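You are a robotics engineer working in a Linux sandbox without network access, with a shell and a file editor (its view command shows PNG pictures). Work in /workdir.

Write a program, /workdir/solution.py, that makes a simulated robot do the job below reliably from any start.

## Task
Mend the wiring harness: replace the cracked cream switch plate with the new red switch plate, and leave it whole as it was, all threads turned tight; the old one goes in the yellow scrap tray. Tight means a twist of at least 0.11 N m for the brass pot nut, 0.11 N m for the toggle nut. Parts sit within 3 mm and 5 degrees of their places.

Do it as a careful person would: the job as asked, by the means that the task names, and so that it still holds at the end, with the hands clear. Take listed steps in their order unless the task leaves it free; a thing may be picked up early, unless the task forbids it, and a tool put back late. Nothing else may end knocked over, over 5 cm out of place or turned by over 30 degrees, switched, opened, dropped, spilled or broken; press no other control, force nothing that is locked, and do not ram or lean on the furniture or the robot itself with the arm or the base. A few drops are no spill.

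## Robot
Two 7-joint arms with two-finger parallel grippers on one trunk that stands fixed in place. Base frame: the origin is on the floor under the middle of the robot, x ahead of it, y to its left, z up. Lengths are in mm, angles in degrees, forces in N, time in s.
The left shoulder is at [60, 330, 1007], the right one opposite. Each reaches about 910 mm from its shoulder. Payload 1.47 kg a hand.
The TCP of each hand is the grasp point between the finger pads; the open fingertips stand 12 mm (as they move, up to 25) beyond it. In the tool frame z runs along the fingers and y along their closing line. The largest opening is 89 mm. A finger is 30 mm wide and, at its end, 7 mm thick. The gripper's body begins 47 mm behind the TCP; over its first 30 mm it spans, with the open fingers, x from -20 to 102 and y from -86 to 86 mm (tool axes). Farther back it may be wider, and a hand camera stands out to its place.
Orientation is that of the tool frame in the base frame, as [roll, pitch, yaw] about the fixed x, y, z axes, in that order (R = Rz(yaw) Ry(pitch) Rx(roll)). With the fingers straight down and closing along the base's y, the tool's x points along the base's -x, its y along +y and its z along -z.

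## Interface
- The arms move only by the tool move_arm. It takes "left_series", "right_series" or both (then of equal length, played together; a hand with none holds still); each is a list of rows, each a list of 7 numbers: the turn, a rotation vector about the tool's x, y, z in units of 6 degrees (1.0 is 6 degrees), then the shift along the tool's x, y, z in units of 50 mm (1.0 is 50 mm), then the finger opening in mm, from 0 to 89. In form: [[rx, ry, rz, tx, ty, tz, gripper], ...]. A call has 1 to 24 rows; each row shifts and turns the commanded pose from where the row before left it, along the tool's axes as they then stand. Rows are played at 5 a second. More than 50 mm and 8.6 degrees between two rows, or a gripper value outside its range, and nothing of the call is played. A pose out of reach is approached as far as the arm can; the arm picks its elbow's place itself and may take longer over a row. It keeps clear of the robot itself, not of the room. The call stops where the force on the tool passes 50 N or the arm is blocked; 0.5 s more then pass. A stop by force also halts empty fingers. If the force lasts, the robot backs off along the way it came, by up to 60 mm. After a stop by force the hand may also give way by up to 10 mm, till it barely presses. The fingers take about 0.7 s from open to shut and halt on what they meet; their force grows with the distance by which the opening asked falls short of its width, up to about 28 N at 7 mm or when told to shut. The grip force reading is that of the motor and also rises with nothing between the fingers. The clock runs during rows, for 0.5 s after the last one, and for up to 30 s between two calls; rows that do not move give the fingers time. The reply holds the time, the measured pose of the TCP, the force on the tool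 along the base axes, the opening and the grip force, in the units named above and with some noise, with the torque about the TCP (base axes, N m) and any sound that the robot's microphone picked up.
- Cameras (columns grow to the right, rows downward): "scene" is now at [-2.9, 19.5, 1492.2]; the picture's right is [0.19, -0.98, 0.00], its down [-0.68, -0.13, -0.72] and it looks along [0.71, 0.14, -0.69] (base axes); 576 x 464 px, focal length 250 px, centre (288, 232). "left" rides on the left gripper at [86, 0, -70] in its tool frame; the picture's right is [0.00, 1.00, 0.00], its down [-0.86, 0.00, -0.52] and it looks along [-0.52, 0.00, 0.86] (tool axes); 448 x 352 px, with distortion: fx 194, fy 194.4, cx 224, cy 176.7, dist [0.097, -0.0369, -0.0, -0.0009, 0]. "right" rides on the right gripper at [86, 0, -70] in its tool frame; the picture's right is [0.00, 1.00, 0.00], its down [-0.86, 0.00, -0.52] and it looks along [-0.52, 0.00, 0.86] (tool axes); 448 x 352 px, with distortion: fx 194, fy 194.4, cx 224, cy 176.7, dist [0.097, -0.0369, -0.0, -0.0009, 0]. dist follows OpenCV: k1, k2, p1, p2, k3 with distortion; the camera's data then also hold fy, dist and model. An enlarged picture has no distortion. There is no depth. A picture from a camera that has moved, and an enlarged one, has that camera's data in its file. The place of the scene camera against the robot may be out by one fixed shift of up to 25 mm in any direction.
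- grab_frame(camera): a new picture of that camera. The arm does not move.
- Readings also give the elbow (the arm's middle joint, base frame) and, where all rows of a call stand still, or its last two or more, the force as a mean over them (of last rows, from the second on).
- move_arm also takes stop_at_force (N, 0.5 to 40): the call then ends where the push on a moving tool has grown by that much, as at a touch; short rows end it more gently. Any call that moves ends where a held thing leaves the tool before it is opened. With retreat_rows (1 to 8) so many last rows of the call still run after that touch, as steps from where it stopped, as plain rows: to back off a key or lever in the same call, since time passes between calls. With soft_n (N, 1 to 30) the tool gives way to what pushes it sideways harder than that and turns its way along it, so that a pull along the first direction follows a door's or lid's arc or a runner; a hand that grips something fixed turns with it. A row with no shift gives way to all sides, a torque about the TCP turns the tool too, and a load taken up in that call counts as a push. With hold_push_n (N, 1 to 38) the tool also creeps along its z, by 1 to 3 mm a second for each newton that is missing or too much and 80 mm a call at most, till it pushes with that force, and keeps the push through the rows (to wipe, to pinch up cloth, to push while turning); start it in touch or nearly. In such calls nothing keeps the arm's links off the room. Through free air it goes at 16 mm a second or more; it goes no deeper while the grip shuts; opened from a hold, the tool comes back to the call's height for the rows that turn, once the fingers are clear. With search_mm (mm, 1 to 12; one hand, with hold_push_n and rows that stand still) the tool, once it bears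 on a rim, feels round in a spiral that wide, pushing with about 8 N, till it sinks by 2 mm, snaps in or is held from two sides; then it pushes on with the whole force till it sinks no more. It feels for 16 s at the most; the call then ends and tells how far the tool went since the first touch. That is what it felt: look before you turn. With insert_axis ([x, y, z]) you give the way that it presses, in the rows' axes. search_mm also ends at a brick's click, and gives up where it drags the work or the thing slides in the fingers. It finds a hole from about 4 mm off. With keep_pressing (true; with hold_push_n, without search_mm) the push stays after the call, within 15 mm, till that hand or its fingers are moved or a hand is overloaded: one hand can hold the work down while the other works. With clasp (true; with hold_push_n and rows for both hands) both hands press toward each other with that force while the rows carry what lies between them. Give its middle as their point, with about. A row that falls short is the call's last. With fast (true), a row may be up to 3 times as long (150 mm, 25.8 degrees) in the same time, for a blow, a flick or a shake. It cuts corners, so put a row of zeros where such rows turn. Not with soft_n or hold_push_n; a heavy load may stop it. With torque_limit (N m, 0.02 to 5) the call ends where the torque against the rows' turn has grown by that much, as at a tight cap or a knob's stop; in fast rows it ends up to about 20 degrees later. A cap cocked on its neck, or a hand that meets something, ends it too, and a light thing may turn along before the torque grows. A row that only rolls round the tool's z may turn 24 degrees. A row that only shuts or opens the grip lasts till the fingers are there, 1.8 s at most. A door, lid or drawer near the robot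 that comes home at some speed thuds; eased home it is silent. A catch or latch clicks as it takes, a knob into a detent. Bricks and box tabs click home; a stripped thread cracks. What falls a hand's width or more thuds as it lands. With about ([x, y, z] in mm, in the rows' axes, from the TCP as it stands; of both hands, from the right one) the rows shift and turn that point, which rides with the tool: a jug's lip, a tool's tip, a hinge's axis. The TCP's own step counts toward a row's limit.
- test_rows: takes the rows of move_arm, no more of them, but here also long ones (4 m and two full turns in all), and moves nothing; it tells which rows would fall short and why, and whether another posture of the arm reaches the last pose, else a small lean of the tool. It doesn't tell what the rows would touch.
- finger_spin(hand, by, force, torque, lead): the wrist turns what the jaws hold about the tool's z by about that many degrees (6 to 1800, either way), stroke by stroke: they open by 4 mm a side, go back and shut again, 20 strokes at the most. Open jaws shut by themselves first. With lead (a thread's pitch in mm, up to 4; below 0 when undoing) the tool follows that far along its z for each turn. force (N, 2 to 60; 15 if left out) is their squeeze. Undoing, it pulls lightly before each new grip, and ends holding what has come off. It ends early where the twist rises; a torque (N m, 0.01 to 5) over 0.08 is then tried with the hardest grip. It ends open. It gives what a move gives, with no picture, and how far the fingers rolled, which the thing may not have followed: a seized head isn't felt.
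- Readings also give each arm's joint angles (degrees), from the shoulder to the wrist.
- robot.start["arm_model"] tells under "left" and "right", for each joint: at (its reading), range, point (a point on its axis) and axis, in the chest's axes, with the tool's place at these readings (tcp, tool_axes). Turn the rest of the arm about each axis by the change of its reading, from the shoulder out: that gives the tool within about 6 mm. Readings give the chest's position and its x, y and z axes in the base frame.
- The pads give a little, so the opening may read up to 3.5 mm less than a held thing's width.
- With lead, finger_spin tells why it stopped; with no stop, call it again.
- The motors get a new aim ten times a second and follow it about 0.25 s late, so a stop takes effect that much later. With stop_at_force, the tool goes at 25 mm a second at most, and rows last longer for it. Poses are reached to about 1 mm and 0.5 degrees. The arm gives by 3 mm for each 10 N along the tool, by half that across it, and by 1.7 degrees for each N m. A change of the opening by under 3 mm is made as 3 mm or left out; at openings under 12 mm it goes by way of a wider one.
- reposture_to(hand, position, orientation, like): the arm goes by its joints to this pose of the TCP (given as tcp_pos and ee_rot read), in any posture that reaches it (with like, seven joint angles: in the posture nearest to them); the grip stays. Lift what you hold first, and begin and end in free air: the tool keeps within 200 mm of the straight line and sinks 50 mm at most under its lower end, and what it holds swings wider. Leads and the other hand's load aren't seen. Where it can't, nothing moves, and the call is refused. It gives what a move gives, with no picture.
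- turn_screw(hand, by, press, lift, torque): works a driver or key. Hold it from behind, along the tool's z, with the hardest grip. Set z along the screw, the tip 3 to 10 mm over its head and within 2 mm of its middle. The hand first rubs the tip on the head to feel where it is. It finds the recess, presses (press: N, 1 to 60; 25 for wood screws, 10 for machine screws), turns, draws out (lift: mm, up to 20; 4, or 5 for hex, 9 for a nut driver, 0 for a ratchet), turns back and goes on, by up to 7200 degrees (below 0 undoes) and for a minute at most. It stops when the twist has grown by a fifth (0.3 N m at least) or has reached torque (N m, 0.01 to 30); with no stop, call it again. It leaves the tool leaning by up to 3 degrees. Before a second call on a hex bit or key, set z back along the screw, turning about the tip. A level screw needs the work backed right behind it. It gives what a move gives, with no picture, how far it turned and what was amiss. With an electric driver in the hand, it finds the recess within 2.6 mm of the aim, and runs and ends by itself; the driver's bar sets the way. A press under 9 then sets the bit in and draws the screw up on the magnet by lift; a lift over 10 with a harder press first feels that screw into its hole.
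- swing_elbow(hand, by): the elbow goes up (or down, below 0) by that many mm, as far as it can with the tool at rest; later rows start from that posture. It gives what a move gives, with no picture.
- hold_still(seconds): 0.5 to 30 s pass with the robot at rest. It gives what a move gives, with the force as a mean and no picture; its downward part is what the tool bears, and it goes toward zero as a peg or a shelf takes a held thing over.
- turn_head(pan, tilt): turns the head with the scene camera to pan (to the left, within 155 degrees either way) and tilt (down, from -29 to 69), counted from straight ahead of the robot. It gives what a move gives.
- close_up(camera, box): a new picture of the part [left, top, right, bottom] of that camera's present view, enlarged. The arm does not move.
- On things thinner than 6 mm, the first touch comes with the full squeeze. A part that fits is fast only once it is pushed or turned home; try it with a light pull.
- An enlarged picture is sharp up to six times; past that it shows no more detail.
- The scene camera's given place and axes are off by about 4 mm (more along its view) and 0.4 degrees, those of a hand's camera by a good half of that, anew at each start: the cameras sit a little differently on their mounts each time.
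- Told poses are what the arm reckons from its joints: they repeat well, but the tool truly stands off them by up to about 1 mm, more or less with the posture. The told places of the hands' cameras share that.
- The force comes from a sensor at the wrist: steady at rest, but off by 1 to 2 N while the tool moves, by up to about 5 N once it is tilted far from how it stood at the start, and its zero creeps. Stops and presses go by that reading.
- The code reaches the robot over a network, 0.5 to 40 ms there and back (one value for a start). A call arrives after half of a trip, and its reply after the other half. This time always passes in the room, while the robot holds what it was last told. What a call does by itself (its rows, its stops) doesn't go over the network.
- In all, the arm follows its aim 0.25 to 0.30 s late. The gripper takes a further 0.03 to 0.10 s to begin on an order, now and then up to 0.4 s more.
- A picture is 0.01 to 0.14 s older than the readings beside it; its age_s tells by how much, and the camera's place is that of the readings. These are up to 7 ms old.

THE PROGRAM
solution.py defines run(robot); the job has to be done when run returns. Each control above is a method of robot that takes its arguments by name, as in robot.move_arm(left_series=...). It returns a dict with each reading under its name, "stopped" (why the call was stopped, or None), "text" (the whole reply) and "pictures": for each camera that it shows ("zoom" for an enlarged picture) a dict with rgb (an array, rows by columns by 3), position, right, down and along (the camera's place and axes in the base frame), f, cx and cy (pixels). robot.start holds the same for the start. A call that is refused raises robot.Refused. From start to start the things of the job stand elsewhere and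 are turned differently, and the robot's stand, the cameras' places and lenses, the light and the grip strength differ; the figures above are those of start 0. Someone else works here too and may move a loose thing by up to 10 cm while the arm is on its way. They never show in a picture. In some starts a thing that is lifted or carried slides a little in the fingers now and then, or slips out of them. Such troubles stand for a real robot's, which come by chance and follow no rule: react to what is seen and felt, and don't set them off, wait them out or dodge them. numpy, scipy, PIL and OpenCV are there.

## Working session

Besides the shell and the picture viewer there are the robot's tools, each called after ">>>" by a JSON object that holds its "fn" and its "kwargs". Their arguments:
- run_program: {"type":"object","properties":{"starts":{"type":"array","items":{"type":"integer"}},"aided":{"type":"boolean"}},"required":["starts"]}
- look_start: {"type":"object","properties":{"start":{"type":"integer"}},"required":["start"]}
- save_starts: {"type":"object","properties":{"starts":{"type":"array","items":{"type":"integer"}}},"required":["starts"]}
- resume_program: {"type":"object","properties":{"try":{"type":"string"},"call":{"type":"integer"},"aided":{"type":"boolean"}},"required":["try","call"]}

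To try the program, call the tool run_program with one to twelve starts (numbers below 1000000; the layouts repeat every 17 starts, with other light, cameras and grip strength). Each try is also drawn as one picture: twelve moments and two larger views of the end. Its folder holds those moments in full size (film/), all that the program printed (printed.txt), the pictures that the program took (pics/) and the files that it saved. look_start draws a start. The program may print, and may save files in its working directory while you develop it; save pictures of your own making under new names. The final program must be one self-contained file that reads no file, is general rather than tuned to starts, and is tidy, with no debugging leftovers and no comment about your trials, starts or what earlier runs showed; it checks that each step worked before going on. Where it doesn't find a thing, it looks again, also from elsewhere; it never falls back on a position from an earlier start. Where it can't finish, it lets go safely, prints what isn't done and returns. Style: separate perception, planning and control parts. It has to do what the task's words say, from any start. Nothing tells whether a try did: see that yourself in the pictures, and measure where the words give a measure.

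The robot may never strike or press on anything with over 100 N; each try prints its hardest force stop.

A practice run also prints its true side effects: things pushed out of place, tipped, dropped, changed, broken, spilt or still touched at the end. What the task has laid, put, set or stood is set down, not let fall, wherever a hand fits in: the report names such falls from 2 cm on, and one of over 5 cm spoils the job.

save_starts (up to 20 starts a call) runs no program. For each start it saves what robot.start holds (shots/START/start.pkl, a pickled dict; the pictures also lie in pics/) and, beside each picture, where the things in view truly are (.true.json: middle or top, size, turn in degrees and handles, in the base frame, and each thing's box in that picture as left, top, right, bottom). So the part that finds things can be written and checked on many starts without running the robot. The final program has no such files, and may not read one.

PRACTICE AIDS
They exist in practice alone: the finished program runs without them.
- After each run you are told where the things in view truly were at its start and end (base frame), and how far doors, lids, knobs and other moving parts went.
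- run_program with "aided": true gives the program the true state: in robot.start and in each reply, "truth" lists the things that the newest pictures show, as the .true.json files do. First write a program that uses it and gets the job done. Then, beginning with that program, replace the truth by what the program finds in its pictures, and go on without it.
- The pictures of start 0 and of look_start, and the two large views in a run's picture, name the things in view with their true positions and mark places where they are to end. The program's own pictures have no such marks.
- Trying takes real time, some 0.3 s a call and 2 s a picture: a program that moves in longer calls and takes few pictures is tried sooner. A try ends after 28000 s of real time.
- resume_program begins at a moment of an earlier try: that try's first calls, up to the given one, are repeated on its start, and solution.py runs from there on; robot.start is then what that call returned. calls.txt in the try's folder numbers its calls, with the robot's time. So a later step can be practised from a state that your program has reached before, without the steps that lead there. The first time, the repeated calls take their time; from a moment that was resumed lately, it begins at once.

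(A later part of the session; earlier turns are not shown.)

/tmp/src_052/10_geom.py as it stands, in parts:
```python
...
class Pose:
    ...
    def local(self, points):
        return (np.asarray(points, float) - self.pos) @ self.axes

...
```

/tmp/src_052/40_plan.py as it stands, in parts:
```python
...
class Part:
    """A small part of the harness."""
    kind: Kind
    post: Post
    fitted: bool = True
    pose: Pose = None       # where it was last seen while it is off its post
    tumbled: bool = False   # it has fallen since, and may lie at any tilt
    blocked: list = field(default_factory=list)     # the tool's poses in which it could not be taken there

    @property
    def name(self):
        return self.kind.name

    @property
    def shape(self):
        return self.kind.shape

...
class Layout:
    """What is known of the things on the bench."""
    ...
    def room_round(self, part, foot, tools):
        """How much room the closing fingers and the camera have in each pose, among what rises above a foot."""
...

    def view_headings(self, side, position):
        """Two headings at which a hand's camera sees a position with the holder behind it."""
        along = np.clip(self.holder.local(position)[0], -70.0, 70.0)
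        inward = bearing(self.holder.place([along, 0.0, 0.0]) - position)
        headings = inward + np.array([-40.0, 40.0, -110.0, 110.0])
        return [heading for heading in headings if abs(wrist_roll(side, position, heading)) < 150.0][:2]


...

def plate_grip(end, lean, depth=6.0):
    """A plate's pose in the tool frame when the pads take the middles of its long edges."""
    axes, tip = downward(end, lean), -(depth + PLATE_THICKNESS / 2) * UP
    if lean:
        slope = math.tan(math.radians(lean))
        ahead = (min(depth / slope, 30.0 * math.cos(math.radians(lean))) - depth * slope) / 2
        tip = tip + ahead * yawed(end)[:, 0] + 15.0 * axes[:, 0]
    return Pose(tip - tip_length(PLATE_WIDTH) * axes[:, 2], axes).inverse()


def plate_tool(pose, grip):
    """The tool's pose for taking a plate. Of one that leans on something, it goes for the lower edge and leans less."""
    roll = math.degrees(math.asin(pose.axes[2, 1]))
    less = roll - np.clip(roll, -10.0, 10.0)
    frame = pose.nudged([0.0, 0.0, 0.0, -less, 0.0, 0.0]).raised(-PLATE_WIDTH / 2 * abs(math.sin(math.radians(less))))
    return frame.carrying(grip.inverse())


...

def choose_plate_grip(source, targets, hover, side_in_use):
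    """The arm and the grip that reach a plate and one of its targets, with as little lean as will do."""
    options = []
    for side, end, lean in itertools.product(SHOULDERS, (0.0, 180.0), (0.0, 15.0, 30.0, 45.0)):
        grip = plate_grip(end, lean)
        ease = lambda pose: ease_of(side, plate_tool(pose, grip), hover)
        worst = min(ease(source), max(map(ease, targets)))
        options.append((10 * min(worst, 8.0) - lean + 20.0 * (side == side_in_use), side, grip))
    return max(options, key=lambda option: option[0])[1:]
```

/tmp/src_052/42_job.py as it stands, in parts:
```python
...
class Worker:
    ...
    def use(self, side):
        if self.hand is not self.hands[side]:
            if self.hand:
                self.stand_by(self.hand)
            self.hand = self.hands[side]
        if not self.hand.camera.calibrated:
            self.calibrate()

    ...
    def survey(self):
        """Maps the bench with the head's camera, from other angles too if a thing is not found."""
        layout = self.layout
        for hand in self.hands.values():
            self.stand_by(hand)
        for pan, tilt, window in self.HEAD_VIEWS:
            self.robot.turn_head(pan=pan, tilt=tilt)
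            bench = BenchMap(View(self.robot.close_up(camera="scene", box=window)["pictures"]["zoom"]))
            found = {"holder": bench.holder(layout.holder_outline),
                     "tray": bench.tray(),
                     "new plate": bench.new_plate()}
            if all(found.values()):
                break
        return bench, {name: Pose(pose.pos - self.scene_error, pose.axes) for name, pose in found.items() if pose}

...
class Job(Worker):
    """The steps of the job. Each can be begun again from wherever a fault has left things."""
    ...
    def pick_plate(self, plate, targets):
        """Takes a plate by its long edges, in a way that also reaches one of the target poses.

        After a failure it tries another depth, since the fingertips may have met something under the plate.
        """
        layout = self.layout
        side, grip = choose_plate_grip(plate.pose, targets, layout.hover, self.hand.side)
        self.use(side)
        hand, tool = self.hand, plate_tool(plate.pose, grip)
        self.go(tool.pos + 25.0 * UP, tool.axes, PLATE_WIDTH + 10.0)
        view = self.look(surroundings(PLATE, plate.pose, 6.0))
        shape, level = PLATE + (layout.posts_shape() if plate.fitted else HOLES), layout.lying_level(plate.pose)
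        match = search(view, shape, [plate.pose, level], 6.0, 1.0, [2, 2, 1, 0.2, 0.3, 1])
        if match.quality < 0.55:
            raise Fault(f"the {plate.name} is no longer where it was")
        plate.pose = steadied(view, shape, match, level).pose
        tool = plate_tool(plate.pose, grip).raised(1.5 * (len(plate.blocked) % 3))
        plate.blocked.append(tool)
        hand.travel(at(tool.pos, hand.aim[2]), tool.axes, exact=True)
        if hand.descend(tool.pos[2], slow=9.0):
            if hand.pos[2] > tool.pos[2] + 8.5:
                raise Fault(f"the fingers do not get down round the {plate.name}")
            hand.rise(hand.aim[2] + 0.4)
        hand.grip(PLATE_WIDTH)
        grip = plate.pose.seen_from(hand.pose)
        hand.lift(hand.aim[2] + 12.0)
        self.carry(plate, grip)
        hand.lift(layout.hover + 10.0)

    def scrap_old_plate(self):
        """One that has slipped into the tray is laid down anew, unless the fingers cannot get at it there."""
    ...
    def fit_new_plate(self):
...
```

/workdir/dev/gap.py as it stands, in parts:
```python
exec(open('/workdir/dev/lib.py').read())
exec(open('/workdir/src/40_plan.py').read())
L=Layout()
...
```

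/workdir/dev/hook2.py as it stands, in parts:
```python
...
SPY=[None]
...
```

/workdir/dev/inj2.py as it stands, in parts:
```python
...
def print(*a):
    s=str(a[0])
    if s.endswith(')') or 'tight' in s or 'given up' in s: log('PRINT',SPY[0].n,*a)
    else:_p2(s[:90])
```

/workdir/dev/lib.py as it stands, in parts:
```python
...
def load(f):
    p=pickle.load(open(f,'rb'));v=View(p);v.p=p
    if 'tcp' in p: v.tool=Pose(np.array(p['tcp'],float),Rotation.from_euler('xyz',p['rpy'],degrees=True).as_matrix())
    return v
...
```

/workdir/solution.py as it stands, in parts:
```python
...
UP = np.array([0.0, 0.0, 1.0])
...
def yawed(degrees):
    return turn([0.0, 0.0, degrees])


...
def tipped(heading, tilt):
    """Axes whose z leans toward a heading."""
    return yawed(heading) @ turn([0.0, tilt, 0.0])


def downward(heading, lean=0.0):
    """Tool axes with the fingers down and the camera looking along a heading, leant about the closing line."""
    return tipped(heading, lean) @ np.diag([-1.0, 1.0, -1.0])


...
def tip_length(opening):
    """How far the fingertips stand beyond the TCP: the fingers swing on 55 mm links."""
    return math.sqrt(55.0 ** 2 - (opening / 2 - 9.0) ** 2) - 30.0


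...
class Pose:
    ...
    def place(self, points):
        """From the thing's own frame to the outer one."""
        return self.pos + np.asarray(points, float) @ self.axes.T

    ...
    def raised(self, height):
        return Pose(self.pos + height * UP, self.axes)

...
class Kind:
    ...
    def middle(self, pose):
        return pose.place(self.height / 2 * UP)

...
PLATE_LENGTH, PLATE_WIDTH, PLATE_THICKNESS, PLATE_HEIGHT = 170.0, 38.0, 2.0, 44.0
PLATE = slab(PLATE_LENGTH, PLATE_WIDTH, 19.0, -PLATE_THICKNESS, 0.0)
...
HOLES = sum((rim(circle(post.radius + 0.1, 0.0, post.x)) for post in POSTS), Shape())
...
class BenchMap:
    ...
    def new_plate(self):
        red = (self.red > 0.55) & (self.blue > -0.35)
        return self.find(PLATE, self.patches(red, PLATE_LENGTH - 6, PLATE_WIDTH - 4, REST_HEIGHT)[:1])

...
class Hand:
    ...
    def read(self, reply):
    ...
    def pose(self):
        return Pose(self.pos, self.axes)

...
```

```bash
cd /workdir; cat src/24_cams.py | sed -n 1,193p
```

```text
# ======================================================================================================
# Perception: the cameras
# ======================================================================================================

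class BenchMap:
    """A picture of the head's camera laid out on the bench, with its colours counted from the bench's grey."""

    CELL = 3.0

    def __init__(self, view):
        self.view = view
        xs, ys = np.arange(280.0, 960.0, self.CELL), np.arange(-600.0, 600.0, self.CELL)
        self.points = np.dstack([*np.meshgrid(xs, ys, indexing="ij"), np.full((len(xs), len(ys)), BENCH_HEIGHT + 5)])
        pixels = view.project(self.points)
        self.seen = view.shows(pixels)
        red, green, blue = np.moveaxis(np.log(view.sample(cv2.GaussianBlur(view.rgb, None, 0.7), pixels) + 4), 2, 0)
        colours = np.dstack([red - green, blue - green, green])
        dark = colours[self.seen & (green <= np.median(green[self.seen]))]
        grey = np.median(dark, axis=0)
        for _ in range(8):
            grey = np.average(dark, axis=0, weights=np.exp(-(((dark - grey) / [0.1, 0.1, 0.3]) ** 2).sum(axis=1)))
        self.red, self.blue, self.light = np.moveaxis(colours - grey, 2, 0)
        self.yellow = (self.blue < -0.6) & (np.abs(self.red) < 0.45) & (self.light > 0.6)

    def patches(self, mask, length, width, height):
        """The best few poses of oblongs of this size in a mask, at a height over the bench."""
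        ticks = self.CELL * np.arange(-45, 46)
        cells = np.dstack([*np.meshgrid(ticks, ticks, indexing="ij"), np.zeros((91, 91))])
        yaws, scores, image = np.arange(0.0, 180.0, 6.0), [], (mask & self.seen).astype(np.float32)
        for yaw in yaws:
            outside = (np.abs(cells @ yawed(yaw))[..., :2] - [length / 2, width / 2]).max(axis=2)
            inside, band = outside < 0, (outside > 5) & (outside < 20)
            kernel = inside / inside.sum() - band / band.sum()
            scores.append(cv2.filter2D(image, -1, kernel, borderType=cv2.BORDER_CONSTANT))
        score, yaw = np.max(scores, axis=0), yaws[np.argmax(scores, axis=0)]
        poses = []
        while len(poses) < 4 and score.max() > 0.12:
            cell = np.unravel_index(score.argmax(), score.shape)
            poses.append(Pose(self.view.at_height(self.points[cell], BENCH_HEIGHT + height), yawed(yaw[cell])))
            score[np.linalg.norm(self.points - self.points[cell], axis=2) < length / 2] = 0.0
        return poses

    def find(self, shape, poses):
        turned = [pose.turned(yaw) for pose in poses for yaw in (-3, 3)]
        match = turned and search(self.view, shape, turned, 18.0, 2.0, [4, 4, 8, 0, 0, 3])
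        return match.pose if match and match.quality > 0.5 else None

    def holder(self, shape):
        blue = (self.red < -0.11) & (self.blue > 0.03) & (self.light > 0.1)
        return self.find(shape, [pose.raised(36.0) for pose in self.patches(blue, 200.0, 84.0, 8.0)])

    def new_plate(self):
        red = (self.red > 0.55) & (self.blue > -0.35)
        return self.find(PLATE, self.patches(red, PLATE_LENGTH - 6, PLATE_WIDTH - 4, REST_HEIGHT)[:1])

    def tray(self):
        return self.find(TRAY, [pose.raised(-12.0) for pose in self.patches(self.yellow, 208.0, 84.0, 12.0)[:1]])

    def peg_board(self):
        wood = (self.red > 0.08) & (self.blue < -0.15) & (self.light > 0.8)
        return self.find(BOARD, self.patches(wood & ~self.yellow, 204.0, 92.0, BOARD_HEIGHT)[:1])

    def floor_plan(self, holder, known):
        """For each point: how far the bare bench round the holder reaches, and whether an unknown thing covers it."""
        plain = self.seen & (np.hypot(self.red, self.blue) < 0.15) & (np.abs(self.light) < 0.45)
        areas, _ = ndimage.label(ndimage.binary_opening(plain))
        near = np.abs(holder.local(self.points)[..., :2] / [115.0, 57.0]).max(axis=2) < 1
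        bare = np.isin(areas, areas[near & (areas > 0)])
        room = self.CELL * ndimage.distance_transform_edt(np.pad(bare, 1))[1:-1, 1:-1]
        behind_front_edge = np.maximum.accumulate(bare, axis=0)
        self.view.hide(known)
        unknown = ndimage.binary_erosion(self.view.shows(self.view.project(self.points)), iterations=4)
        return room.ravel(), (behind_front_edge & unknown & ~bare).ravel()


class HandCamera:
    """Takes enlarged pictures with a hand's camera, and corrects them for how it sits on its mount."""

    def __init__(self, robot, side, tool):
        self.robot, self.side = robot, side
        self.frame = View(robot.grab_frame(camera=side)["pictures"][side])
        self.told_mount = self.mount = self.frame.eye.seen_from(tool)
        self.calibrated = False

    def look(self, tool, offset, opening, points):
        """A picture that just holds the points, with the gripper left out. The tool is offset from its told place."""
        self.frame.eye = tool.carrying(self.mount)
        size, pixels = self.frame.size, self.frame.project(points)
        low, high = np.clip(pixels.min(axis=0) - 4, 0, size), np.clip(pixels.max(axis=0) + 4, 0, size)
        half = size / 2 * np.clip(((high - low) / size).max(), 1 / 6, 1.0)
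        middle = np.clip((low + high) / 2, half, size - half)
        window = [float(v) for v in np.clip(np.concatenate([middle - half, middle + half]), 0, np.tile(size, 2))]
        view = View(self.robot.close_up(camera=self.side, box=window)["pictures"]["zoom"])
        view.tool = Pose(offset).carrying(view.eye).carrying(self.told_mount.inverse())
        view.eye = view.tool.carrying(self.mount)
        view.hide(gripper_shape(opening).placed(view.tool))
        return view

    def calibrate(self, sightings, shape):
        """From pictures of a level thing taken half a turn apart: corrects the mount and gives the thing's pose."""
        views = [view for view, _ in sightings]
        level = Pose(np.mean([pose.pos for _, pose in sightings], axis=0), yawed(sightings[0][1].yaw))
        shift = Pose(np.mean([(pose.pos - level.pos) @ view.tool.axes for view, pose in sightings], axis=0) * [1, 1, 0])

        def unknowns(change):
            return level.nudged([*change[:3], 0, 0, change[3]]), shift.nudged([*change[4:6], 0, *change[6:], 0])

        def poses(change):
            thing, error = unknowns(change)
            return [view.tool.carrying(error).carrying(thing.seen_from(view.tool)) for view in views]

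        thing, error = unknowns(align(views, shape, poses, [3, 3, 3, 1, 3, 3, 0.2, 0.2], 4.0))
        self.mount = self.mount.seen_from(error)
        return thing

    def correct_height(self, seen, felt):
        """Ends the calibration with the heights at which a thing was seen and felt."""
        self.mount, self.calibrated = Pose(self.mount.pos + (seen - felt) * UP, self.mount.axes), True


def surroundings(shape, pose, margin):
    """Points round a thing, for a picture with a margin."""
    corners = pose.place(shape.corners[::4])
    return np.vstack([corners + [x, y, 0.0] for x in (-margin, margin) for y in (-margin, margin)])


def find_oblong(view, outline, details, poses, reach, leeway):
    """Finds a thing by its outline, and tells by its details which way round it lies."""
    match = search(view, outline, poses, reach, 1.0 if reach < 15 else 2.0, leeway)
    end = max((0, 180), key=lambda end: fit(view, details, match.pose.turned(end), [0.3, 0.3, 0.3, 0, 0, 0.1]).quality)
    pose = fit(view, outline + details, match.pose.turned(end), leeway, 3.0).pose
    return rate(view, outline, pose)


def locate_part(views, kind, middles, last_axis):
    """How a part lies, at any tilt. Its ends are hard to tell apart, so the way in which it last pointed counts too."""
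    leeway, middle = [2, 2, 2, 8, 8, 0], middles.mean(axis=0)
    match = locate(views, kind.shape, kind.poses_about(middle), middles - middle, leeway)
    ends = match, fit_to_all(views, kind.shape, kind.end_for_end(match.pose), leeway)
    if kind.two_faced:
        return min(ends, key=lambda end: end.pose.tilt)
    return max(ends, key=lambda end: end.quality + 0.1 * end.pose.axes[:2, 2] @ last_axis[:2])


def plate_poses(middle, yaws, pitches=(0,), rolls=(0,)):
    return [Pose(middle, tipped(yaw, pitch) @ turn([roll, 0.0, 0.0])) for yaw, pitch, roll in box(yaws, pitches, rolls)]


def spot_plate(view, middle, yaw, is_red):
    """The rough pose of a red or cream plate near a place, in a wide picture; None if there is none."""
    poses = [pose for height in (4.0, 30.0, 60.0)
             for pose in plate_poses(middle + height * UP, yaw + np.arange(-60, 61, 4), rolls=(0, -45, 45))]
    for match in scan(view, PLATE, poses, 96.0, 4.0, wary=True):
        red, blue = view.tint(match.pose.place(box(np.arange(-75.0, 76.0, 10.0), (-12.0, 12.0), (0.0,))))
        if red > 0.4 if is_red else abs(red) < 0.25 and blue < -0.15:
            return match.pose
    return None


def locate_plate(views, rough, middles):
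    """How a plate lies, at any tilt and either way round."""
    leeway, middle = [2, 2, 2, 6, 3, 2], np.mean(middles, axis=0)
    poses = plate_poses(middle, rough.yaw + np.array([-6, -3, 0, 3, 6]), np.arange(-30, 31, 6), np.arange(-60, 61, 20))
    pose = locate(views, PLATE, poses, middles - middle, leeway).pose
    return ranked(fit_to_all(views, PLATE + HOLES, pose.turned(end), leeway) for end in (0, 180))[0]


def steadied(view, shape, match, expected):
    """A picture tells a plate's depth and tilt poorly: the expected ones are taken if they match about as well."""
    if abs(match.pose.pos[2] - expected.pos[2]) > 4.5 or match.pose.seen_from(expected).tilt > 4.0:
        return match
    axes = yawed(match.pose.yaw - expected.yaw) @ expected.axes
    steady = fit(view, shape, Pose(view.at_height(match.pose.pos, expected.pos[2]), axes), [1, 1, 0, 0, 0, 0.5])
    return steady if steady.quality > match.quality - 0.04 else match


def held_pose(view, shape, taken, is_round):
    """Where a thing lies in the fingers, in the tool frame. Since it was taken it can have slid and turned.

    A bevel makes a round part look smaller and so lower than it is: low matches have to be clearly better.
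    """
    start, spin = view.tool.carrying(taken), 0.0 if is_round else 0.7
    starts = [start.nudged([0, 0, z, 0, tilt, 0]) for z in (3, 0, -3, -7) for tilt in (0, -12, 12, -24, 24)]
    unmoved = search(view, shape, [start], 4.0, 0.5, [1, 0.7, 0, 2, 0, spin]).pose
    leeway = [2, 0.7, 2, 2, 6, spin]
    matches = candidates(view, shape, starts, 8.0, 0.7, leeway) + [fit(view, shape, unmoved, leeway, 3.0)]
    if is_round:
        match = max(matches, key=lambda match: match.quality - 0.03 * max(start.pos[2] - match.pose.pos[2], 0.0))
    else:
        match = steadied(view, shape, ranked(matches)[0], start)
    return Match(match.pose.seen_from(view.tool), match.quality)
```

```bash
cd /workdir; python3 - <<'E'
import re
def sub(path, old, new):
    s=open(path).read(); assert s.count(old)==1,(path,old,s.count(old)); open(path,'w').write(s.replace(old,new))
P='src/40_plan.py'; J='src/42_job.py'
sub(P,'''    tumbled: bool = False
    blocked: list = field(default_factory=list)
    shape = PLATE + HOLES''','''    tumbled: bool = False
    blocked: list = field(default_factory=list)     # the points at which it could not be taken
    shape = PLATE + HOLES''')
sub(P,'''    def view_headings(self, side, position):''','''    def place_along(self, plate):
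        """How far from its middle to take a plate: after a failure, wherever the fingers have the most room."""
        def merit(along):
            tool, point = plate_tool(plate.pose, plate_grip(0.0, 0.0, along, depth=1.0)), plate.pose.place([along, 0, 0])
            room = self.room_round(plate, tool.place((tip_length(PLATE_WIDTH) + 4.0) * UP), [tool])[0]
            failures = sum(np.linalg.norm(point - other) < 10.0 for other in plate.blocked)
            return room - abs(along) / 12 - 1.2 * failures

        return max(np.linspace(-48.0, 48.0, 7), key=merit) if plate.blocked and not plate.fitted else 0.0

    def view_headings(self, side, position):''')
sub(P,'''def plate_grip(end, lean, depth=6.0):
    """A plate's pose in the tool frame when the pads take the middles of its long edges."""
    axes, tip = downward(end, lean), -(depth + PLATE_THICKNESS / 2) * UP
''','''def plate_grip(end, lean, along, depth=6.0):
    """A plate's pose in the tool frame when the pads take its long edges, so far along from its middle."""
    axes, tip = downward(end, lean), np.array([along, 0.0, -depth - PLATE_THICKNESS / 2])
''')
sub(P,'def choose_plate_grip(source, targets, hover, side_in_use):','def choose_plate_grip(source, along, targets, hover, side_in_use):')
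sub(P,'        grip = plate_grip(end, lean)\n','        grip = plate_grip(end, lean, along)\n')
sub(J,'''        layout = self.layout
        side, grip = choose_plate_grip(plate.pose, targets, layout.hover, self.hand.side)
        self.use(side)
''','''        layout = self.layout
        along, shallower = layout.place_along(plate), 1.5 * (len(plate.blocked) % 3)
        side, grip = choose_plate_grip(plate.pose, along, targets, layout.hover, self.hand.side)
        plate.blocked.append(plate.pose.place([along, 0.0, 0.0]))
        self.use(side)
''')
sub(J,'''        tool = plate_tool(plate.pose, grip).raised(1.5 * (len(plate.blocked) % 3))
        plate.blocked.append(tool)
''','''        tool = plate_tool(plate.pose, grip).raised(shallower)
''')
E
dev/build.sh final; python3 dev/lint.py; awk 'length>120{print FILENAME": "FNR": "length}' src/*.py
cat > /tmp/t_along.py <<'E'
import sys,time; sys.path.insert(0,'/workdir')
from solution import *
import importlib.util
sp=importlib.util.spec_from_file_location('old','/tmp/solution_052.py'); old=importlib.util.module_from_spec(sp); sys.modules['old']=old; sp.loader.exec_module(old)
for e in (0,180):
    for l in (0,15,30,45):
        a,b=plate_grip(e,l,0.0),old.plate_grip(e,l); assert np.allclose(a.pos,b.pos) and np.allclose(a.axes,b.axes)
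L=Layout(); L.holder=Pose(np.array([490,-60,944.]),yawed(90)); L.tray=Pose(np.array([536,127,900.]),yawed(13)); L.rest=Pose(np.array([616,-69,900.]),yawed(102))
L.board=Pose(np.array([552,-238,908.]),yawed(0)); L.spots=np.zeros((1,3)); L.covered=np.array([False])
for k,p in enumerate(L.parts): p.fitted=False;p.pose=Pose(np.array([500.+50*(k%3),-400-50*(k//3),900]))
L.new_plate.pose=Pose(np.array([590,-75,917.]),yawed(102))
p=L.old_plate;p.fitted=False;p.pose=Pose(np.array([536,8,921.]),tipped(102,-3))
for pl in (p,L.new_plate):
    t=time.time();out=[]
    for k in range(8):
        a=L.place_along(pl);out.append(int(a));pl.blocked.append(pl.pose.place([a,0,0]))
    print(pl.name,out,'%.1fs'%(time.time()-t))
    for a in np.linspace(-48,48,7):
        tool=plate_tool(pl.pose,plate_grip(0,0,a,depth=1.0)); print('  ',a,L.room_round(pl,tool.place((tip_length(38)+4)*UP),[tool])[0].round(1),end='')
    print()
E
python3 /tmp/t_along.py
```

```text
unused []
move 858 undefined ['ROW_TURN', 'ROW_SHIFT'] unused []
travel 880 undefined ['ROW_SHIFT'] unused []
rise 904 undefined ['ROW_SHIFT'] unused []
roll_by 950 undefined ['ROW_ROLL'] unused []
unknowns 676 undefined ['shift', 'level'] unused []
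poses 679 undefined ['unknowns', 'views'] unused []
merit 1304 undefined ['plate', 'self'] unused []
src/40_plan.py: 264: 121
old plate [0, 48, 48, 48, 48, 48, 32, 48] 0.4s
   -48.0 -4.5   -32.0 -4.6   -16.0 -5.8   0.0 -15.1   16.0 -6.5   32.0 -0.9   48.0 6.0
new plate [0, -16, -16, -48, -32, -16, -48, -32] 0.4s
   -48.0 1.0   -32.0 -0.5   -16.0 -0.5   0.0 -4.2   16.0 -4.2   32.0 -4.0   48.0 -4.3
```

```bash
cd /workdir; python3 - <<'E'
P='src/40_plan.py'
s=open(P).read()
old='''            tool, point = plate_tool(plate.pose, plate_grip(0.0, 0.0, along, depth=1.0)), plate.pose.place([along, 0, 0])
            room = self.room_round(plate, tool.place((tip_length(PLATE_WIDTH) + 4.0) * UP), [tool])[0]
            failures = sum(np.linalg.norm(point - other) < 10.0 for other in plate.blocked)
'''
new='''            tool = plate_tool(plate.pose, plate_grip(0.0, 0.0, along, depth=1.0))
            room = self.room_round(plate, tool.place([0.0, 0.0, tip_length(PLATE_WIDTH) + 4.0]), [tool])[0]
            failures = sum(np.linalg.norm(plate.pose.local(point) - [along, 0, 0]) < 10.0 for point in plate.blocked)
'''
assert old in s; open(P,'w').write(s.replace(old,new))
E
awk 'length>120{print FILENAME": "FNR": "length}' src/*.py
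cat > dev/along.py <<'E'

# ---- dev: off-centre plate grips ----
FORCE=[None];_pa=Layout.place_along
def place_along(L,plate):
    a=_pa(L,plate) if FORCE[0] is None or plate.blocked else FORCE[0]
    print('ALONG',plate.name,a);return a
Layout.place_along=place_along
def ptruth(plate):
    return [(t['centre'],t['yaw'],t['tilt']) for t in SPY[0].truth if ('red' if 'new' in plate.name else 'cream') in t['name'] and 'centre' in t]
def refit(job,a):
    p=job.layout.new_plate;FORCE[0]=a;p.fitted=False;job.fit_new_plate();print('FIT',a,job.first_grip.pos,job.grip.pos,ptruth(p))
def rescrap(job,a):
    p=job.layout.old_plate;FORCE[0]=a;job.scrap_old_plate();print('SCRAP',a,job.first_grip.pos,job.grip.pos,ptruth(p))
def steps(job):
    L=job.layout;job.felt_height=944.0
    for k,p in enumerate(L.parts): p.fitted=False;p.pose=Pose(np.array([500.+50*(k%4),-380-50*(k//4),900]))
    o=L.old_plate;o.fitted=False;o.tumbled=True;o.pose=Pose(np.array([520.,10,1000]),yawed(80))
    return [("find",job.get_bearings,()),("scrap",rescrap,(job,None))]+[("fit",refit,(job,a)) for a in (48.,-48.,32.,-32.,16.)]+[("scrap",rescrap,(job,-48.))]
Job.steps=steps
E
dev/build.sh dev/along.py; sed -n 305,314p runs/053_start89/calls.txt
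```

```text
305 480.9 s move_arm
306 482.7 s move_arm
307 483.4 s move_arm
308 485.1 s move_arm
309 486.8 s move_arm
310 488.5 s move_arm
311 489.2 s move_arm
312 490.6 s move_arm
313 493.9 s move_arm
314 493.9 s close_up
```

>>> {"fn": "resume_program", "kwargs": {"try": "053_start89", "call": 313, "aided": true}}

```text
start 89: the program ran to its end; ended at 1007 s after 258 calls; force stops 0; side effects: none; picture: runs/054_start89/film.png
truly, at the start (base frame, mm): new red switch plate middle [590.0, -75.0, 916.0], turned -78.0 degrees; black dress washer middle [490.0, -60.0, 946.0], turned -90.0 degrees; black dress washer middle [490.0, -114.0, 946.0], turned -90.0 degrees; brass pot nut middle [490.0, -60.0, 951.0], turned -90.0 degrees; dome knob middle [490.0, -60.0, 964.0], turned -90.0 degrees; brass pot nut middle [490.0, -114.0, 951.0], turned -90.0 degrees; dome knob middle [490.0, -114.0, 964.0], turned -90.0 degrees; toggle nut middle [490.0, -4.0, 947.0], turned -90.0 degrees; cracked cream switch plate middle [490.0, -60.0, 943.0], turned -90.0 degrees; scrap top [536.0, 127.0, 904.0], turned -77.0 degrees; yellow scrap tray middle [536.0, 127.0, 912.0], turned -77.0 degrees; harness holder middle [490.0, -60.0, 935.0], turned -90.0 degrees; peg board middle [552.0, -238.0, 910.0], turned -90.0 degrees; plate rest middle [616.0, -69.0, 907.0], turned -78.0 degrees
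truly, at the end (base frame, mm): new red switch plate middle [488.0, -61.0, 943.0], turned -90.0 degrees; black dress washer middle [604.0, -433.0, 902.0], turned -91.0 degrees; black dress washer middle [649.0, -391.0, 902.0], turned -90.0 degrees; brass pot nut middle [498.0, -428.0, 902.0], turned -68.0 degrees; dome knob middle [549.0, -379.0, 909.0], turned -90.0 degrees; brass pot nut middle [598.0, -380.0, 902.0], turned -67.0 degrees; dome knob middle [498.0, -379.0, 909.0], turned -90.0 degrees; toggle nut middle [549.0, -431.0, 903.0], turned -67.0 degrees; cracked cream switch plate middle [527.0, 124.0, 905.0], turned 17.0 degrees; scrap top [536.0, 126.0, 904.0], turned -77.0 degrees; peg board middle [552.0, -238.0, 910.0], turned -90.0 degrees; yellow scrap tray middle [536.0, 126.0, 912.0], turned -77.0 degrees
truly, parts that move: buffing wheel turns from 0 (shut) to 360 (open) degrees: 0 at the start, 0 to 0 on the way, 0 at the end; buffer power key slides from 0 (shut) to 2 (open) mm: -0 at the start, -0 to -0 on the way, -0 at the end
27 scrap: the old plate is not to be found
34 scrap: the old plate is not to be found
41 ALONG old plate 0.0
43 scrap: the old plate is no longer where it was
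48 ALONG old plate 48.0
77 SCRAP None [48.16 -0.1  18.39] [46.99 -0.71 18.37] [([527.0, 124.0, 905.0], 17.0, 180)]
79 ALONG new plate 48.0
109 FIT 48.0 [47.85 -0.09 22.09] [46.4  -0.51 23.24] [([488.0, -61.0, 943.0], -90.0, 0)]
111 ALONG new plate -48.0
138 FIT -48.0 [-47.77   0.25  17.54] [-49.68  -0.44  19.46] [([488.0, -61.0, 943.0], -91.0, 0)]
140 ALONG new plate 32.0
166 FIT 32.0 [31.81  0.43 17.55] [30.33 -0.28 17.54] [([489.0, -61.0, 943.0], -90.0, 0)]
168 ALONG new plate -32.0
200 FIT -32.0 [-32.02   0.3   17.77] [-33.55  -0.41  17.78] [([488.0, -61.0, 943.0], -90.0, 0)]
202 ALONG new plate 16.0
230 FIT 16.0 [15.8   0.35 17.19] [14.63 -0.08 17.18] [([488.0, -61.0, 943.0], -90.0, 0)]
233 ALONG old plate -48.0
239 scrap: the fingers do not get down round the old plate
244 ALONG old plate 0.0
250 scrap: the fingers do not get down round the old plate
255 SCRAP -48.0 [15.8   0.35 17.19] [14.63 -0.08 17.18] [([527.0, 124.0, 905.0], 17.0, 180)]
258 Done.
clock 1007.1
```

```bash
cd /workdir/runs/054_start89; awk '/^STEP/{print} /SEE|PRINT|TRUTH/{print}' log.txt | sed -n 1,48p | cut -c1-230; ls | grep jpg | tr '\n' ' '
```

```text
     TRUTH domkno[498,-379,909]/-90/0 domkno[549,-379,909]/-90/0 drewas[604,-433,902]/-91/0 drewas[649,-391,902]/-90/0 harhol[488,-61,935]/-90/0 pegboa[552,-238,910]/-90/0 plares[616,-69,907]/-78/0 scrtra[536,127,912]/-77/0 swipla
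     TRUTH potnut[598,-380,902]/-67/0
STEP 2 find
     TRUTH potnut[498,-428,902]/-68/0
  SEE find search [494.39 -76.41 948.98] yaw 90.3 [ 0.  0. -0.] q0.71
  SEE find search [534.34 115.79 907.21] yaw 12.9 [ 0.  0. -0.] q0.77
  SEE find search [598.41 -89.58 918.37] yaw 100.8 [ 0.  0. -0.] q0.83
  SEE view_holder find_oblong [484.59 -89.5  947.2 ] yaw -90.5 [0. 0. 0.] q0.63
  SEE view_holder find_oblong [485.06 -58.16 948.1 ] yaw 89.4 [ 0.  0. -0.] q0.81
  SEE view_holder find_oblong [489.92 -64.1  947.63] yaw 89.5 [0. 0. 0.] q0.80
  SEE view_holder find_oblong [484.92 -59.49 947.73] yaw 89.5 [ 0.  0. -0.] q0.79
  SEE find search [ 560.33 -258.93  908.52] yaw 0.1 [0. 0. 0.] q0.97
  SEE find_peg_board find_oblong [ 550.55 -238.29  908.  ] yaw -0.7 [ 0.  0. -0.] q0.97
STEP 21 scrap
  SEE sight_plate find_oblong [ 500.51   30.35 1001.43] yaw -90.7 [ 0.98 -0.03 -0.  ] q0.62
PRINT 27 scrap: the old plate is not to be found
  SEE sight_plate find_oblong [ 500.92   35.81 1001.47] yaw 89.8 [0.25 0.03 0.  ] q0.65
PRINT 34 scrap: the old plate is not to be found
  SEE sight_plate find_oblong [ 500.39   36.01 1001.47] yaw 89.4 [ 0.76 -0.02 -0.  ] q0.66
PRINT 41 ALONG old plate 0.0
  SEE pick_plate search [494.34  30.86 944.51] yaw 89.2 [0.04 0.   0.  ] q0.16
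PRINT 43 scrap: the old plate is no longer where it was
PRINT 48 ALONG old plate 48.0
  SEE pick_plate search [535.56   7.1  921.88] yaw 102.4 [ 8.01 -8.84 -0.54] q0.95
     TRUTH swipla[536,8,921]/-77/166
     TRUTH swipla[536,8,933]/-77/166
     TRUTH swipla[536,8,946]/-77/166
     TRUTH swipla[535,8,994]/-77/166
     TRUTH swipla[572,141,1003]/13/177
     TRUTH swipla[573,142,1003]/13/177
  SEE look held_pose [46.99 -0.71 18.37] yaw 179.8 [-0.17 -0.22  0.19] q0.96
  SEE find_tray search [526.02 125.54 900.  ] yaw 16.4 [ 0.  0. -0.] q0.96
     TRUTH swipla[527,125,988]/16/177
     TRUTH swipla[527,125,944]/16/178
     TRUTH swipla[527,125,916]/16/178
     TRUTH swipla[527,125,909]/16/177
     TRUTH scrtra[536,126,912]/-77/0 swipla[526,124,905]/17/180
     TRUTH swipla[527,124,905]/17/180
PRINT 77 SCRAP None [48.16 -0.1  18.39] [46.99 -0.71 18.37] [([527.0, 124.0, 905.0], 17.0, 180)]
STEP 77 fit
  SEE sight_plate find_oblong [591.64 -75.31 915.35] yaw 101.0 [-0.32 -0.04 -0.  ] q0.92
PRINT 79 ALONG new plate 48.0
  SEE pick_plate search [591.69 -75.49 916.15] yaw 100.9 [-0.03  0.   -0.  ] q0.92
     TRUTH swipla[591,-75,916]/-79/0
     TRUTH swipla[591,-75,927]/-79/0
     TRUTH swipla[592,-75,939]/-79/0
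     TRUTH swipla[592,-75,993]/-79/0
     TRUTH swipla[445,-61,993]/-90/0
v0008.jpg v0010.jpg v0011.jpg v0013.jpg v0015.jpg v0019.jpg v0021.jpg v0027.jpg v0034.jpg v0041.jpg v0043.jpg v0053.jpg v0065.jpg v0079.jpg v0082.jpg v0094.jpg v0098.jpg v0109.jpg v0111.jpg v0114.jpg v0125.jpg v0129.jpg v0138.jpg v0140.jpg v0143.jpg v0154.jpg v0158.jpg v0166.jpg v0168.jpg v0171.jpg v0182.jpg v0186.jpg v0200.jpg v0202.jpg v0205.jpg v0216.jpg v0220.jpg v0230.jpg v0233.jpg v0236.jpg v0244.jpg v0247.jpg v0255.jpg 
```

```bash
cd /workdir/runs/054_start89; ls *.pkl | tr '\n' ' ' | cut -c1-700; python3 -c "
from PIL import Image
import pickle
W=Image.new('RGB',(448*3,352*2))
def g(n): return Image.fromarray(pickle.load(open(f'p{n:04d}.pkl','rb'))['rgb'].astype('uint8'))
ims=[Image.open('v0065.jpg'),Image.open('v0053.jpg'),Image.open('v0027.jpg')]
import glob
ns=[int(f[1:5]) for f in sorted(glob.glob('p00*.pkl')) if 21<int(f[1:5])<49]
print(ns)
ims+=[g(ns[0]),g(ns[1]),g(ns[-1])]
for i,im in enumerate(ims): W.paste(im.resize((448,352)),((i%3)*448,(i//3)*352))
W.save('/tmp/m.png')"; grep -n "def scan" -B1 -A48 /workdir/src/20_perc.py; grep -n "def tint" -A10 /workdir/src/20_perc.py
```

```text
e0008.pkl e0010.pkl e0011.pkl e0013.pkl e0015.pkl e0019.pkl e0021.pkl e0027.pkl e0034.pkl e0041.pkl e0043.pkl e0053.pkl e0065.pkl e0079.pkl e0082.pkl e0094.pkl e0098.pkl e0109.pkl e0111.pkl e0114.pkl e0125.pkl e0129.pkl e0138.pkl e0140.pkl e0143.pkl e0154.pkl e0158.pkl e0166.pkl e0168.pkl e0171.pkl e0182.pkl e0186.pkl e0200.pkl e0202.pkl e0205.pkl e0216.pkl e0220.pkl e0230.pkl e0233.pkl e0236.pkl e0244.pkl e0247.pkl e0255.pkl p0001.pkl p0002.pkl p0008.pkl p0010.pkl p0011.pkl p0013.pkl p0015.pkl p0021.pkl p0023.pkl p0025.pkl p0027.pkl p0030.pkl p0032.pkl p0034.pkl p0037.pkl p0039.pkl p0041.pkl p0043.pkl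 p0046.pkl p0048.pkl p0053.pkl p0065.pkl p0075.pkl p0077.pkl p0079.pkl p0082.pkl p0094.pkl 
[23, 25, 27, 30, 32, 34, 37, 39, 41, 43, 46, 48]
206-
207:def scan(view, shape, poses, reach, step, wary=False):
208-    """Slides a shape sideways round each of the poses, and returns the places where it matches well."""
209-    tiles = math.ceil(reach / (12 * step))
210-    middles = (2 * np.arange(tiles) + 1 - tiles) * reach / tiles
211-    ticks = step * np.arange(-round(reach / tiles / step), round(reach / tiles / step) + 1)
212-    shifts, matches = box(ticks, ticks, (0.0,)), []
213-    for pose in (Pose(pose.pos + [x, y, 0.0], pose.axes) for pose in poses for x in middles for y in middles):
214-        agreement = view.agreement(shape, pose, shifts, step, wary)
215-        peaks = np.flatnonzero(agreement == ndimage.maximum_filter(agreement.reshape(len(ticks), -1), 5).ravel())
216-        matches += [Match(Pose(pose.pos + shifts[k], pose.axes), float(agreement[k]))
217-                    for k in peaks[np.argsort(-agreement[peaks])[:3]]]
218-    return ranked(matches)
219-
220-
221-def align(views, shape, poses, leeway, reach=5.0):
222-    """Finds the change that lays a shape's contours on the edges in several pictures.
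223-
224-    poses(change) gives the shape's pose for each view; leeway tells how large each part of the change may be.
225-    """
226-    leeway = np.asarray(leeway, float)
227-    change, ones = np.zeros(len(leeway)), np.eye(len(leeway))
228-    for width in (reach, reach, 0.6 * reach + 0.8, 2.5, 2.0, 2.0):
229-        varied = [poses((change + 0.01 * one) * leeway) for one in ones]
230-        offsets, slopes = [], []
231-        for k, (view, pose) in enumerate(zip(views, poses(change * leeway))):
232-            points, pixels, normals = view.edge_lines(shape, pose, 3.0)
233-            offsets.append(view.nearest_edges(pixels, normals, width))
234-            slopes.append(np.stack([((view.project(other[k].place(points)) - pixels) * normals).sum(axis=1) / 0.01
235-                                    for other in varied], axis=1))
236-        found = np.isfinite(np.concatenate(offsets))
237-        offsets, slopes = np.concatenate(offsets)[found], np.vstack(slopes)[found]
238-        step = np.zeros(len(leeway))
239-        for scale in np.geomspace(0.6 * width, 0.25 * width, 5):
240-            weights = 0.5 / (1 + ((offsets - slopes @ step) / scale) ** 2) ** 2
241-            weighted = slopes.T * weights
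242-            step = np.linalg.solve(weighted @ slopes + ones, weighted @ offsets - change)
243-        change += step
244-    return change * leeway
245-
246-
247-def fit(view, shape, pose, leeway, reach=5.0):
248-    """Corrects a pose that may be off by the leeway along and about its own axes."""
249-    return rate(view, shape, pose.nudged(align([view], shape, lambda change: [pose.nudged(change)], leeway, reach)))
250-
251-
252-def candidates(view, shape, poses, reach, step, leeway):
253-    """The best few matches within reach of any of the poses."""
254-    rough = scan(view, shape, poses, reach, step)[:6]
255-    pixels = float(np.clip(1.5 * step / view.pixel_size(poses[0].pos), 4.0, 10.0))
137:    def tint(self, points):
138-        """How much redder and bluer than green the picture is at most of these points."""
139-        red, green, blue = np.log(self.sample(self.rgb, self.project(points)[None])[0] + 4).T
140-        return np.median(red - green), np.median(blue - green)
141-
142-    def edge_lines(self, shape, pose, spacing):
143-        """The shape's contour points in its own frame, their pixels and the normals there."""
144-        points, directions = shape.contour(pose.local(self.eye.pos), spacing * self.pixel_size(pose.pos))
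145-        pixels = self.project(pose.place(points))
146-        along = unit(self.project(pose.place(points + 0.1 * directions)) - pixels + 1e-9)
147-        return points, pixels, along[:, ::-1] * [1.0, -1.0]
```

View /tmp/m.png

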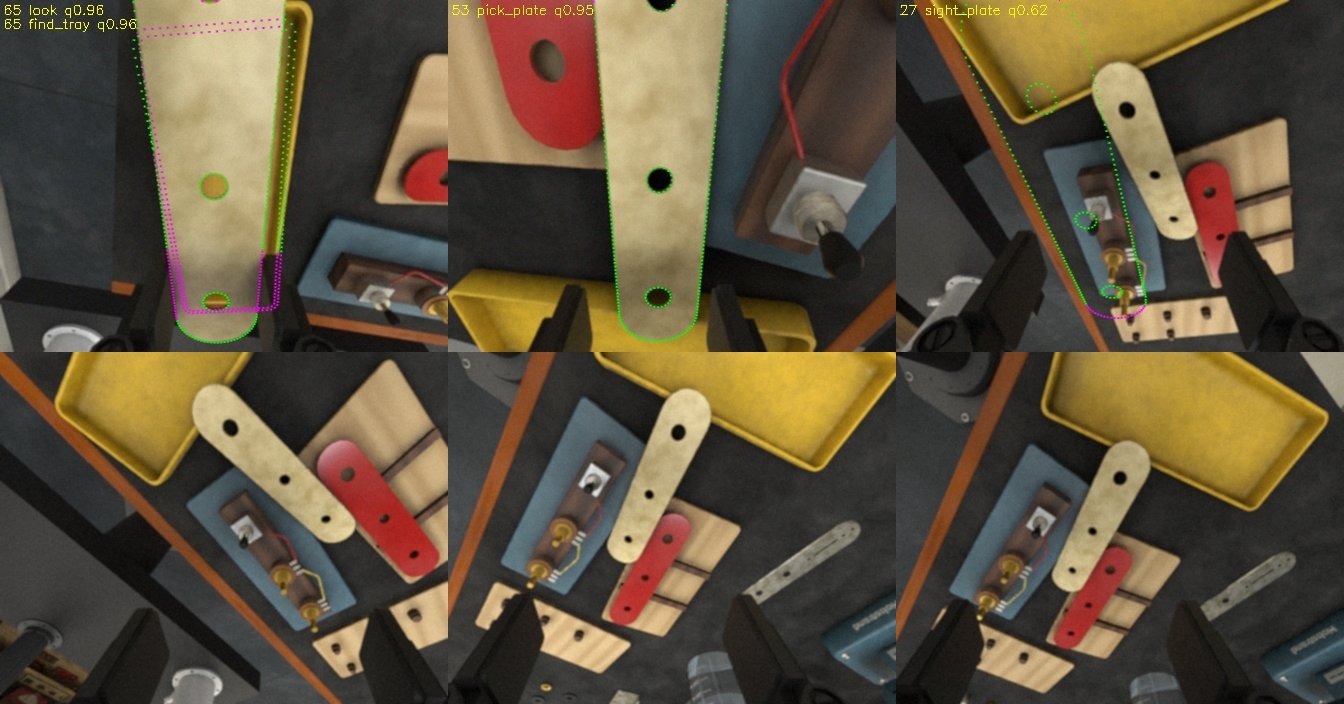

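```bash
cd /workdir; sed -n 92,136p src/20_perc.py; sed -n 148,205p src/20_perc.py; sed -n 252,291p src/20_perc.py; ls runs/*/k0*.pkl 2>/dev/null | wc -l; nproc
```

```text
def rim(points):
    return Shape([(points, False)])


class View:
    """A picture with the place of its camera."""

    def __init__(self, picture):
        self.rgb = np.asarray(picture["rgb"], np.float32)
        self.eye = Pose(np.array(picture["position"], float),
                        np.array([picture[name] for name in ("right", "down", "along")], float).T)
        self.focal, self.centre = picture["f"], np.array([picture["cx"], picture["cy"]], float) - 0.5
        self.size = np.array(self.rgb.shape[1::-1])
        self.free = np.pad(np.ones(self.size[::-1] - 4, np.uint8), 2)
        self.fields = {}

    def project(self, points):
        local = self.eye.local(points)
        return self.centre + self.focal * local[..., :2] / np.maximum(local[..., 2:], 1.0)

    def at_height(self, points, z):
        """Where things that show at these points stand if their height is known."""
        rays = points - self.eye.pos
        return self.eye.pos + rays * (z - self.eye.pos[2]) / rays[..., 2:]

    def pixel_size(self, point):
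        return max(self.eye.local(point)[2], 20.0) / self.focal

    def hide(self, shape, margin=0.0):
        """Leaves out of all matching what lies behind a shape."""
        for body in shape.bodies:
            body = body + margin * unit(body - body.mean(axis=0))
            cv2.fillConvexPoly(self.free, cv2.convexHull(self.project(body).round().astype(np.int32)), 0)

    def shows(self, pixels):
        index = np.clip(np.round(pixels), 0, self.size - 1).astype(int)
        return self.free[index[..., 1], index[..., 0]] > 0

    @staticmethod
    def sample(image, pixels):
        pixels = pixels.astype(np.float32)
        return cv2.remap(image, pixels[..., 0], pixels[..., 1], cv2.INTER_LINEAR)


    def edge_field(self, blur, faint):
        """The direction of the edges as a doubled angle, of length near one on any clear edge.

        Edges with less contrast than the grain, or than faint grey levels, count for little.
        """
        if (blur, faint) not in self.fields:
            smooth = cv2.GaussianBlur(self.rgb, None, blur)
            dx, dy = cv2.Sobel(smooth, -1, 1, 0), cv2.Sobel(smooth, -1, 0, 1)
            xx, yy, xy = (dx * dx).sum(axis=2), (dy * dy).sum(axis=2), (dx * dy).sum(axis=2)
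            texture = 6.0 * np.percentile(xx + yy, 35) + 30.0 * (1.0 + faint ** 2 / (blur ** 2 + 1.0))
            self.fields[blur, faint] = np.dstack([xx - yy, 2 * xy]) * (self.free / (xx + yy + texture))[..., None]
        return self.fields[blur, faint]

    def agreement(self, shape, pose, shifts, step=0.0, wary=False):
        """How well the edges run along a shape's contours, up to one, at each of some shifts that lie a step apart.

        A wary match, for a thing that may lie anywhere and anyhow, gives little for faint or straight edges.
        """
        step /= self.pixel_size(pose.pos)
        points, _, normals = self.edge_lines(shape, pose, max(4.0, 1.2 * step) if step else 3.0)
        pixels = self.project(pose.place(points) + shifts[:, None])
        doubled = np.stack([normals[:, 0] ** 2 - normals[:, 1] ** 2, 2 * normals[:, 0] * normals[:, 1]], axis=-1)
        straight = wary * doubled.mean(axis=0)
        weights = 1.0 - doubled @ straight
        edges = self.edge_field(round(max(1.0, 0.4 * step) * 2) / 2, wary * FAINT)
        along = (self.sample(edges, pixels) * doubled).sum(axis=2) @ weights
        return along / np.maximum(self.shows(pixels) @ weights, 0.4 * weights.sum()) - 0.15 * straight @ straight

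    def nearest_edges(self, pixels, normals, reach):
        """How far along each normal the nearest clear edge lies; NaN where there is none."""
        steps = np.arange(-reach - 1.0, reach + 1.01, 0.5)
        lines = pixels[:, None] + steps[:, None] * normals[:, None]
        aside = normals[:, None, ::-1] * [1.0, -1.0]
        smooth = cv2.GaussianBlur(self.rgb, None, 0.7)
        colours = sum(self.sample(smooth, lines + k * aside) for k in (-1.5, 0.0, 1.5)) / 3
        slope = np.linalg.norm(colours[:, 2:] - colours[:, :-2], axis=2)
        before, here, after = slope[:, :-2], slope[:, 1:-1], slope[:, 2:]
        peaks = (here >= before) & (here > after) & (here > 1.5 + 0.02 * colours.mean(axis=(1, 2))[:, None])
        offsets = steps[2:-2] + 0.25 * (before - after) / np.minimum(before - 2 * here + after, -1e-6)
        merit = np.where(peaks, np.sqrt(here) * np.exp(-(steps[2:-2] / reach) ** 2), 0.0)
        best = merit.argmax(axis=1)
        return np.where(peaks.any(axis=1) & self.shows(pixels), offsets[np.arange(len(best)), best], np.nan)


@dataclass
class Match:
    pose: Pose
    quality: float


def rate(view, shape, pose, wary=False):
    return Match(pose, float(view.agreement(shape, pose, np.zeros((1, 3)), wary=wary)[0]))


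def ranked(matches):
    return sorted(matches, key=lambda match: -match.quality)

def candidates(view, shape, poses, reach, step, leeway):
    """The best few matches within reach of any of the poses."""
    rough = scan(view, shape, poses, reach, step)[:6]
    pixels = float(np.clip(1.5 * step / view.pixel_size(poses[0].pos), 4.0, 10.0))
    return ranked(fit(view, shape, match.pose, leeway, pixels) for match in rough
                  if match.quality >= rough[0].quality - 0.25)


def look_alikes(view, shape, poses, reach, step, most=8):
    """The best rough match at each of the places where something like the shape stands out."""
    places, found = [], []
    for match in scan(view, shape, poses, reach, step, wary=True):
        pixels = view.project(match.pose.place(shape.corners))
        middle, size = pixels.mean(axis=0), np.ptp(pixels, axis=0).max()
        if view.shows(pixels).mean() > 0.7 and all(np.linalg.norm(middle - place) > 0.7 * size for place in places):
            places.append(middle)
            found.append(match)
            if len(found) == most:
                break
    return found


def search(view, shape, poses, reach, step, leeway):
    return candidates(view, shape, poses, reach, step, leeway)[0]


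def fit_to_all(views, shape, pose, leeway):
    pose = pose.nudged(align(views, shape, lambda change: [pose.nudged(change)] * len(views), leeway, 6.0))
    return Match(pose, float(np.mean([rate(view, shape, pose, wary=True).quality for view in views])))


def locate(views, shape, poses, line, leeway):
    """Finds a thing near a line of shifts in pictures from several sides, which together tell its height and tilt."""
    ticks = np.arange(-3.0, 4.0)
    shifts = np.vstack([1.7 * box(ticks, ticks, (0.0,)) + shift for shift in line])
    for step in (1.7, 0.8):
        scores = np.array([sum(view.agreement(shape, pose, shifts, step, True) for view in views) for pose in poses])
        best = [Pose(poses[k].pos + shifts[scores[k].argmax()], poses[k].axes) for k in np.argsort(-scores.max(axis=1))]
        shifts = shifts[scores.max(axis=0).argmax()] + box(0.8 * ticks, 0.8 * ticks, 1.3 * ticks)
    return ranked(fit_to_all(views, shape, pose, leeway) for pose in best[:8])[0]
12
2
```

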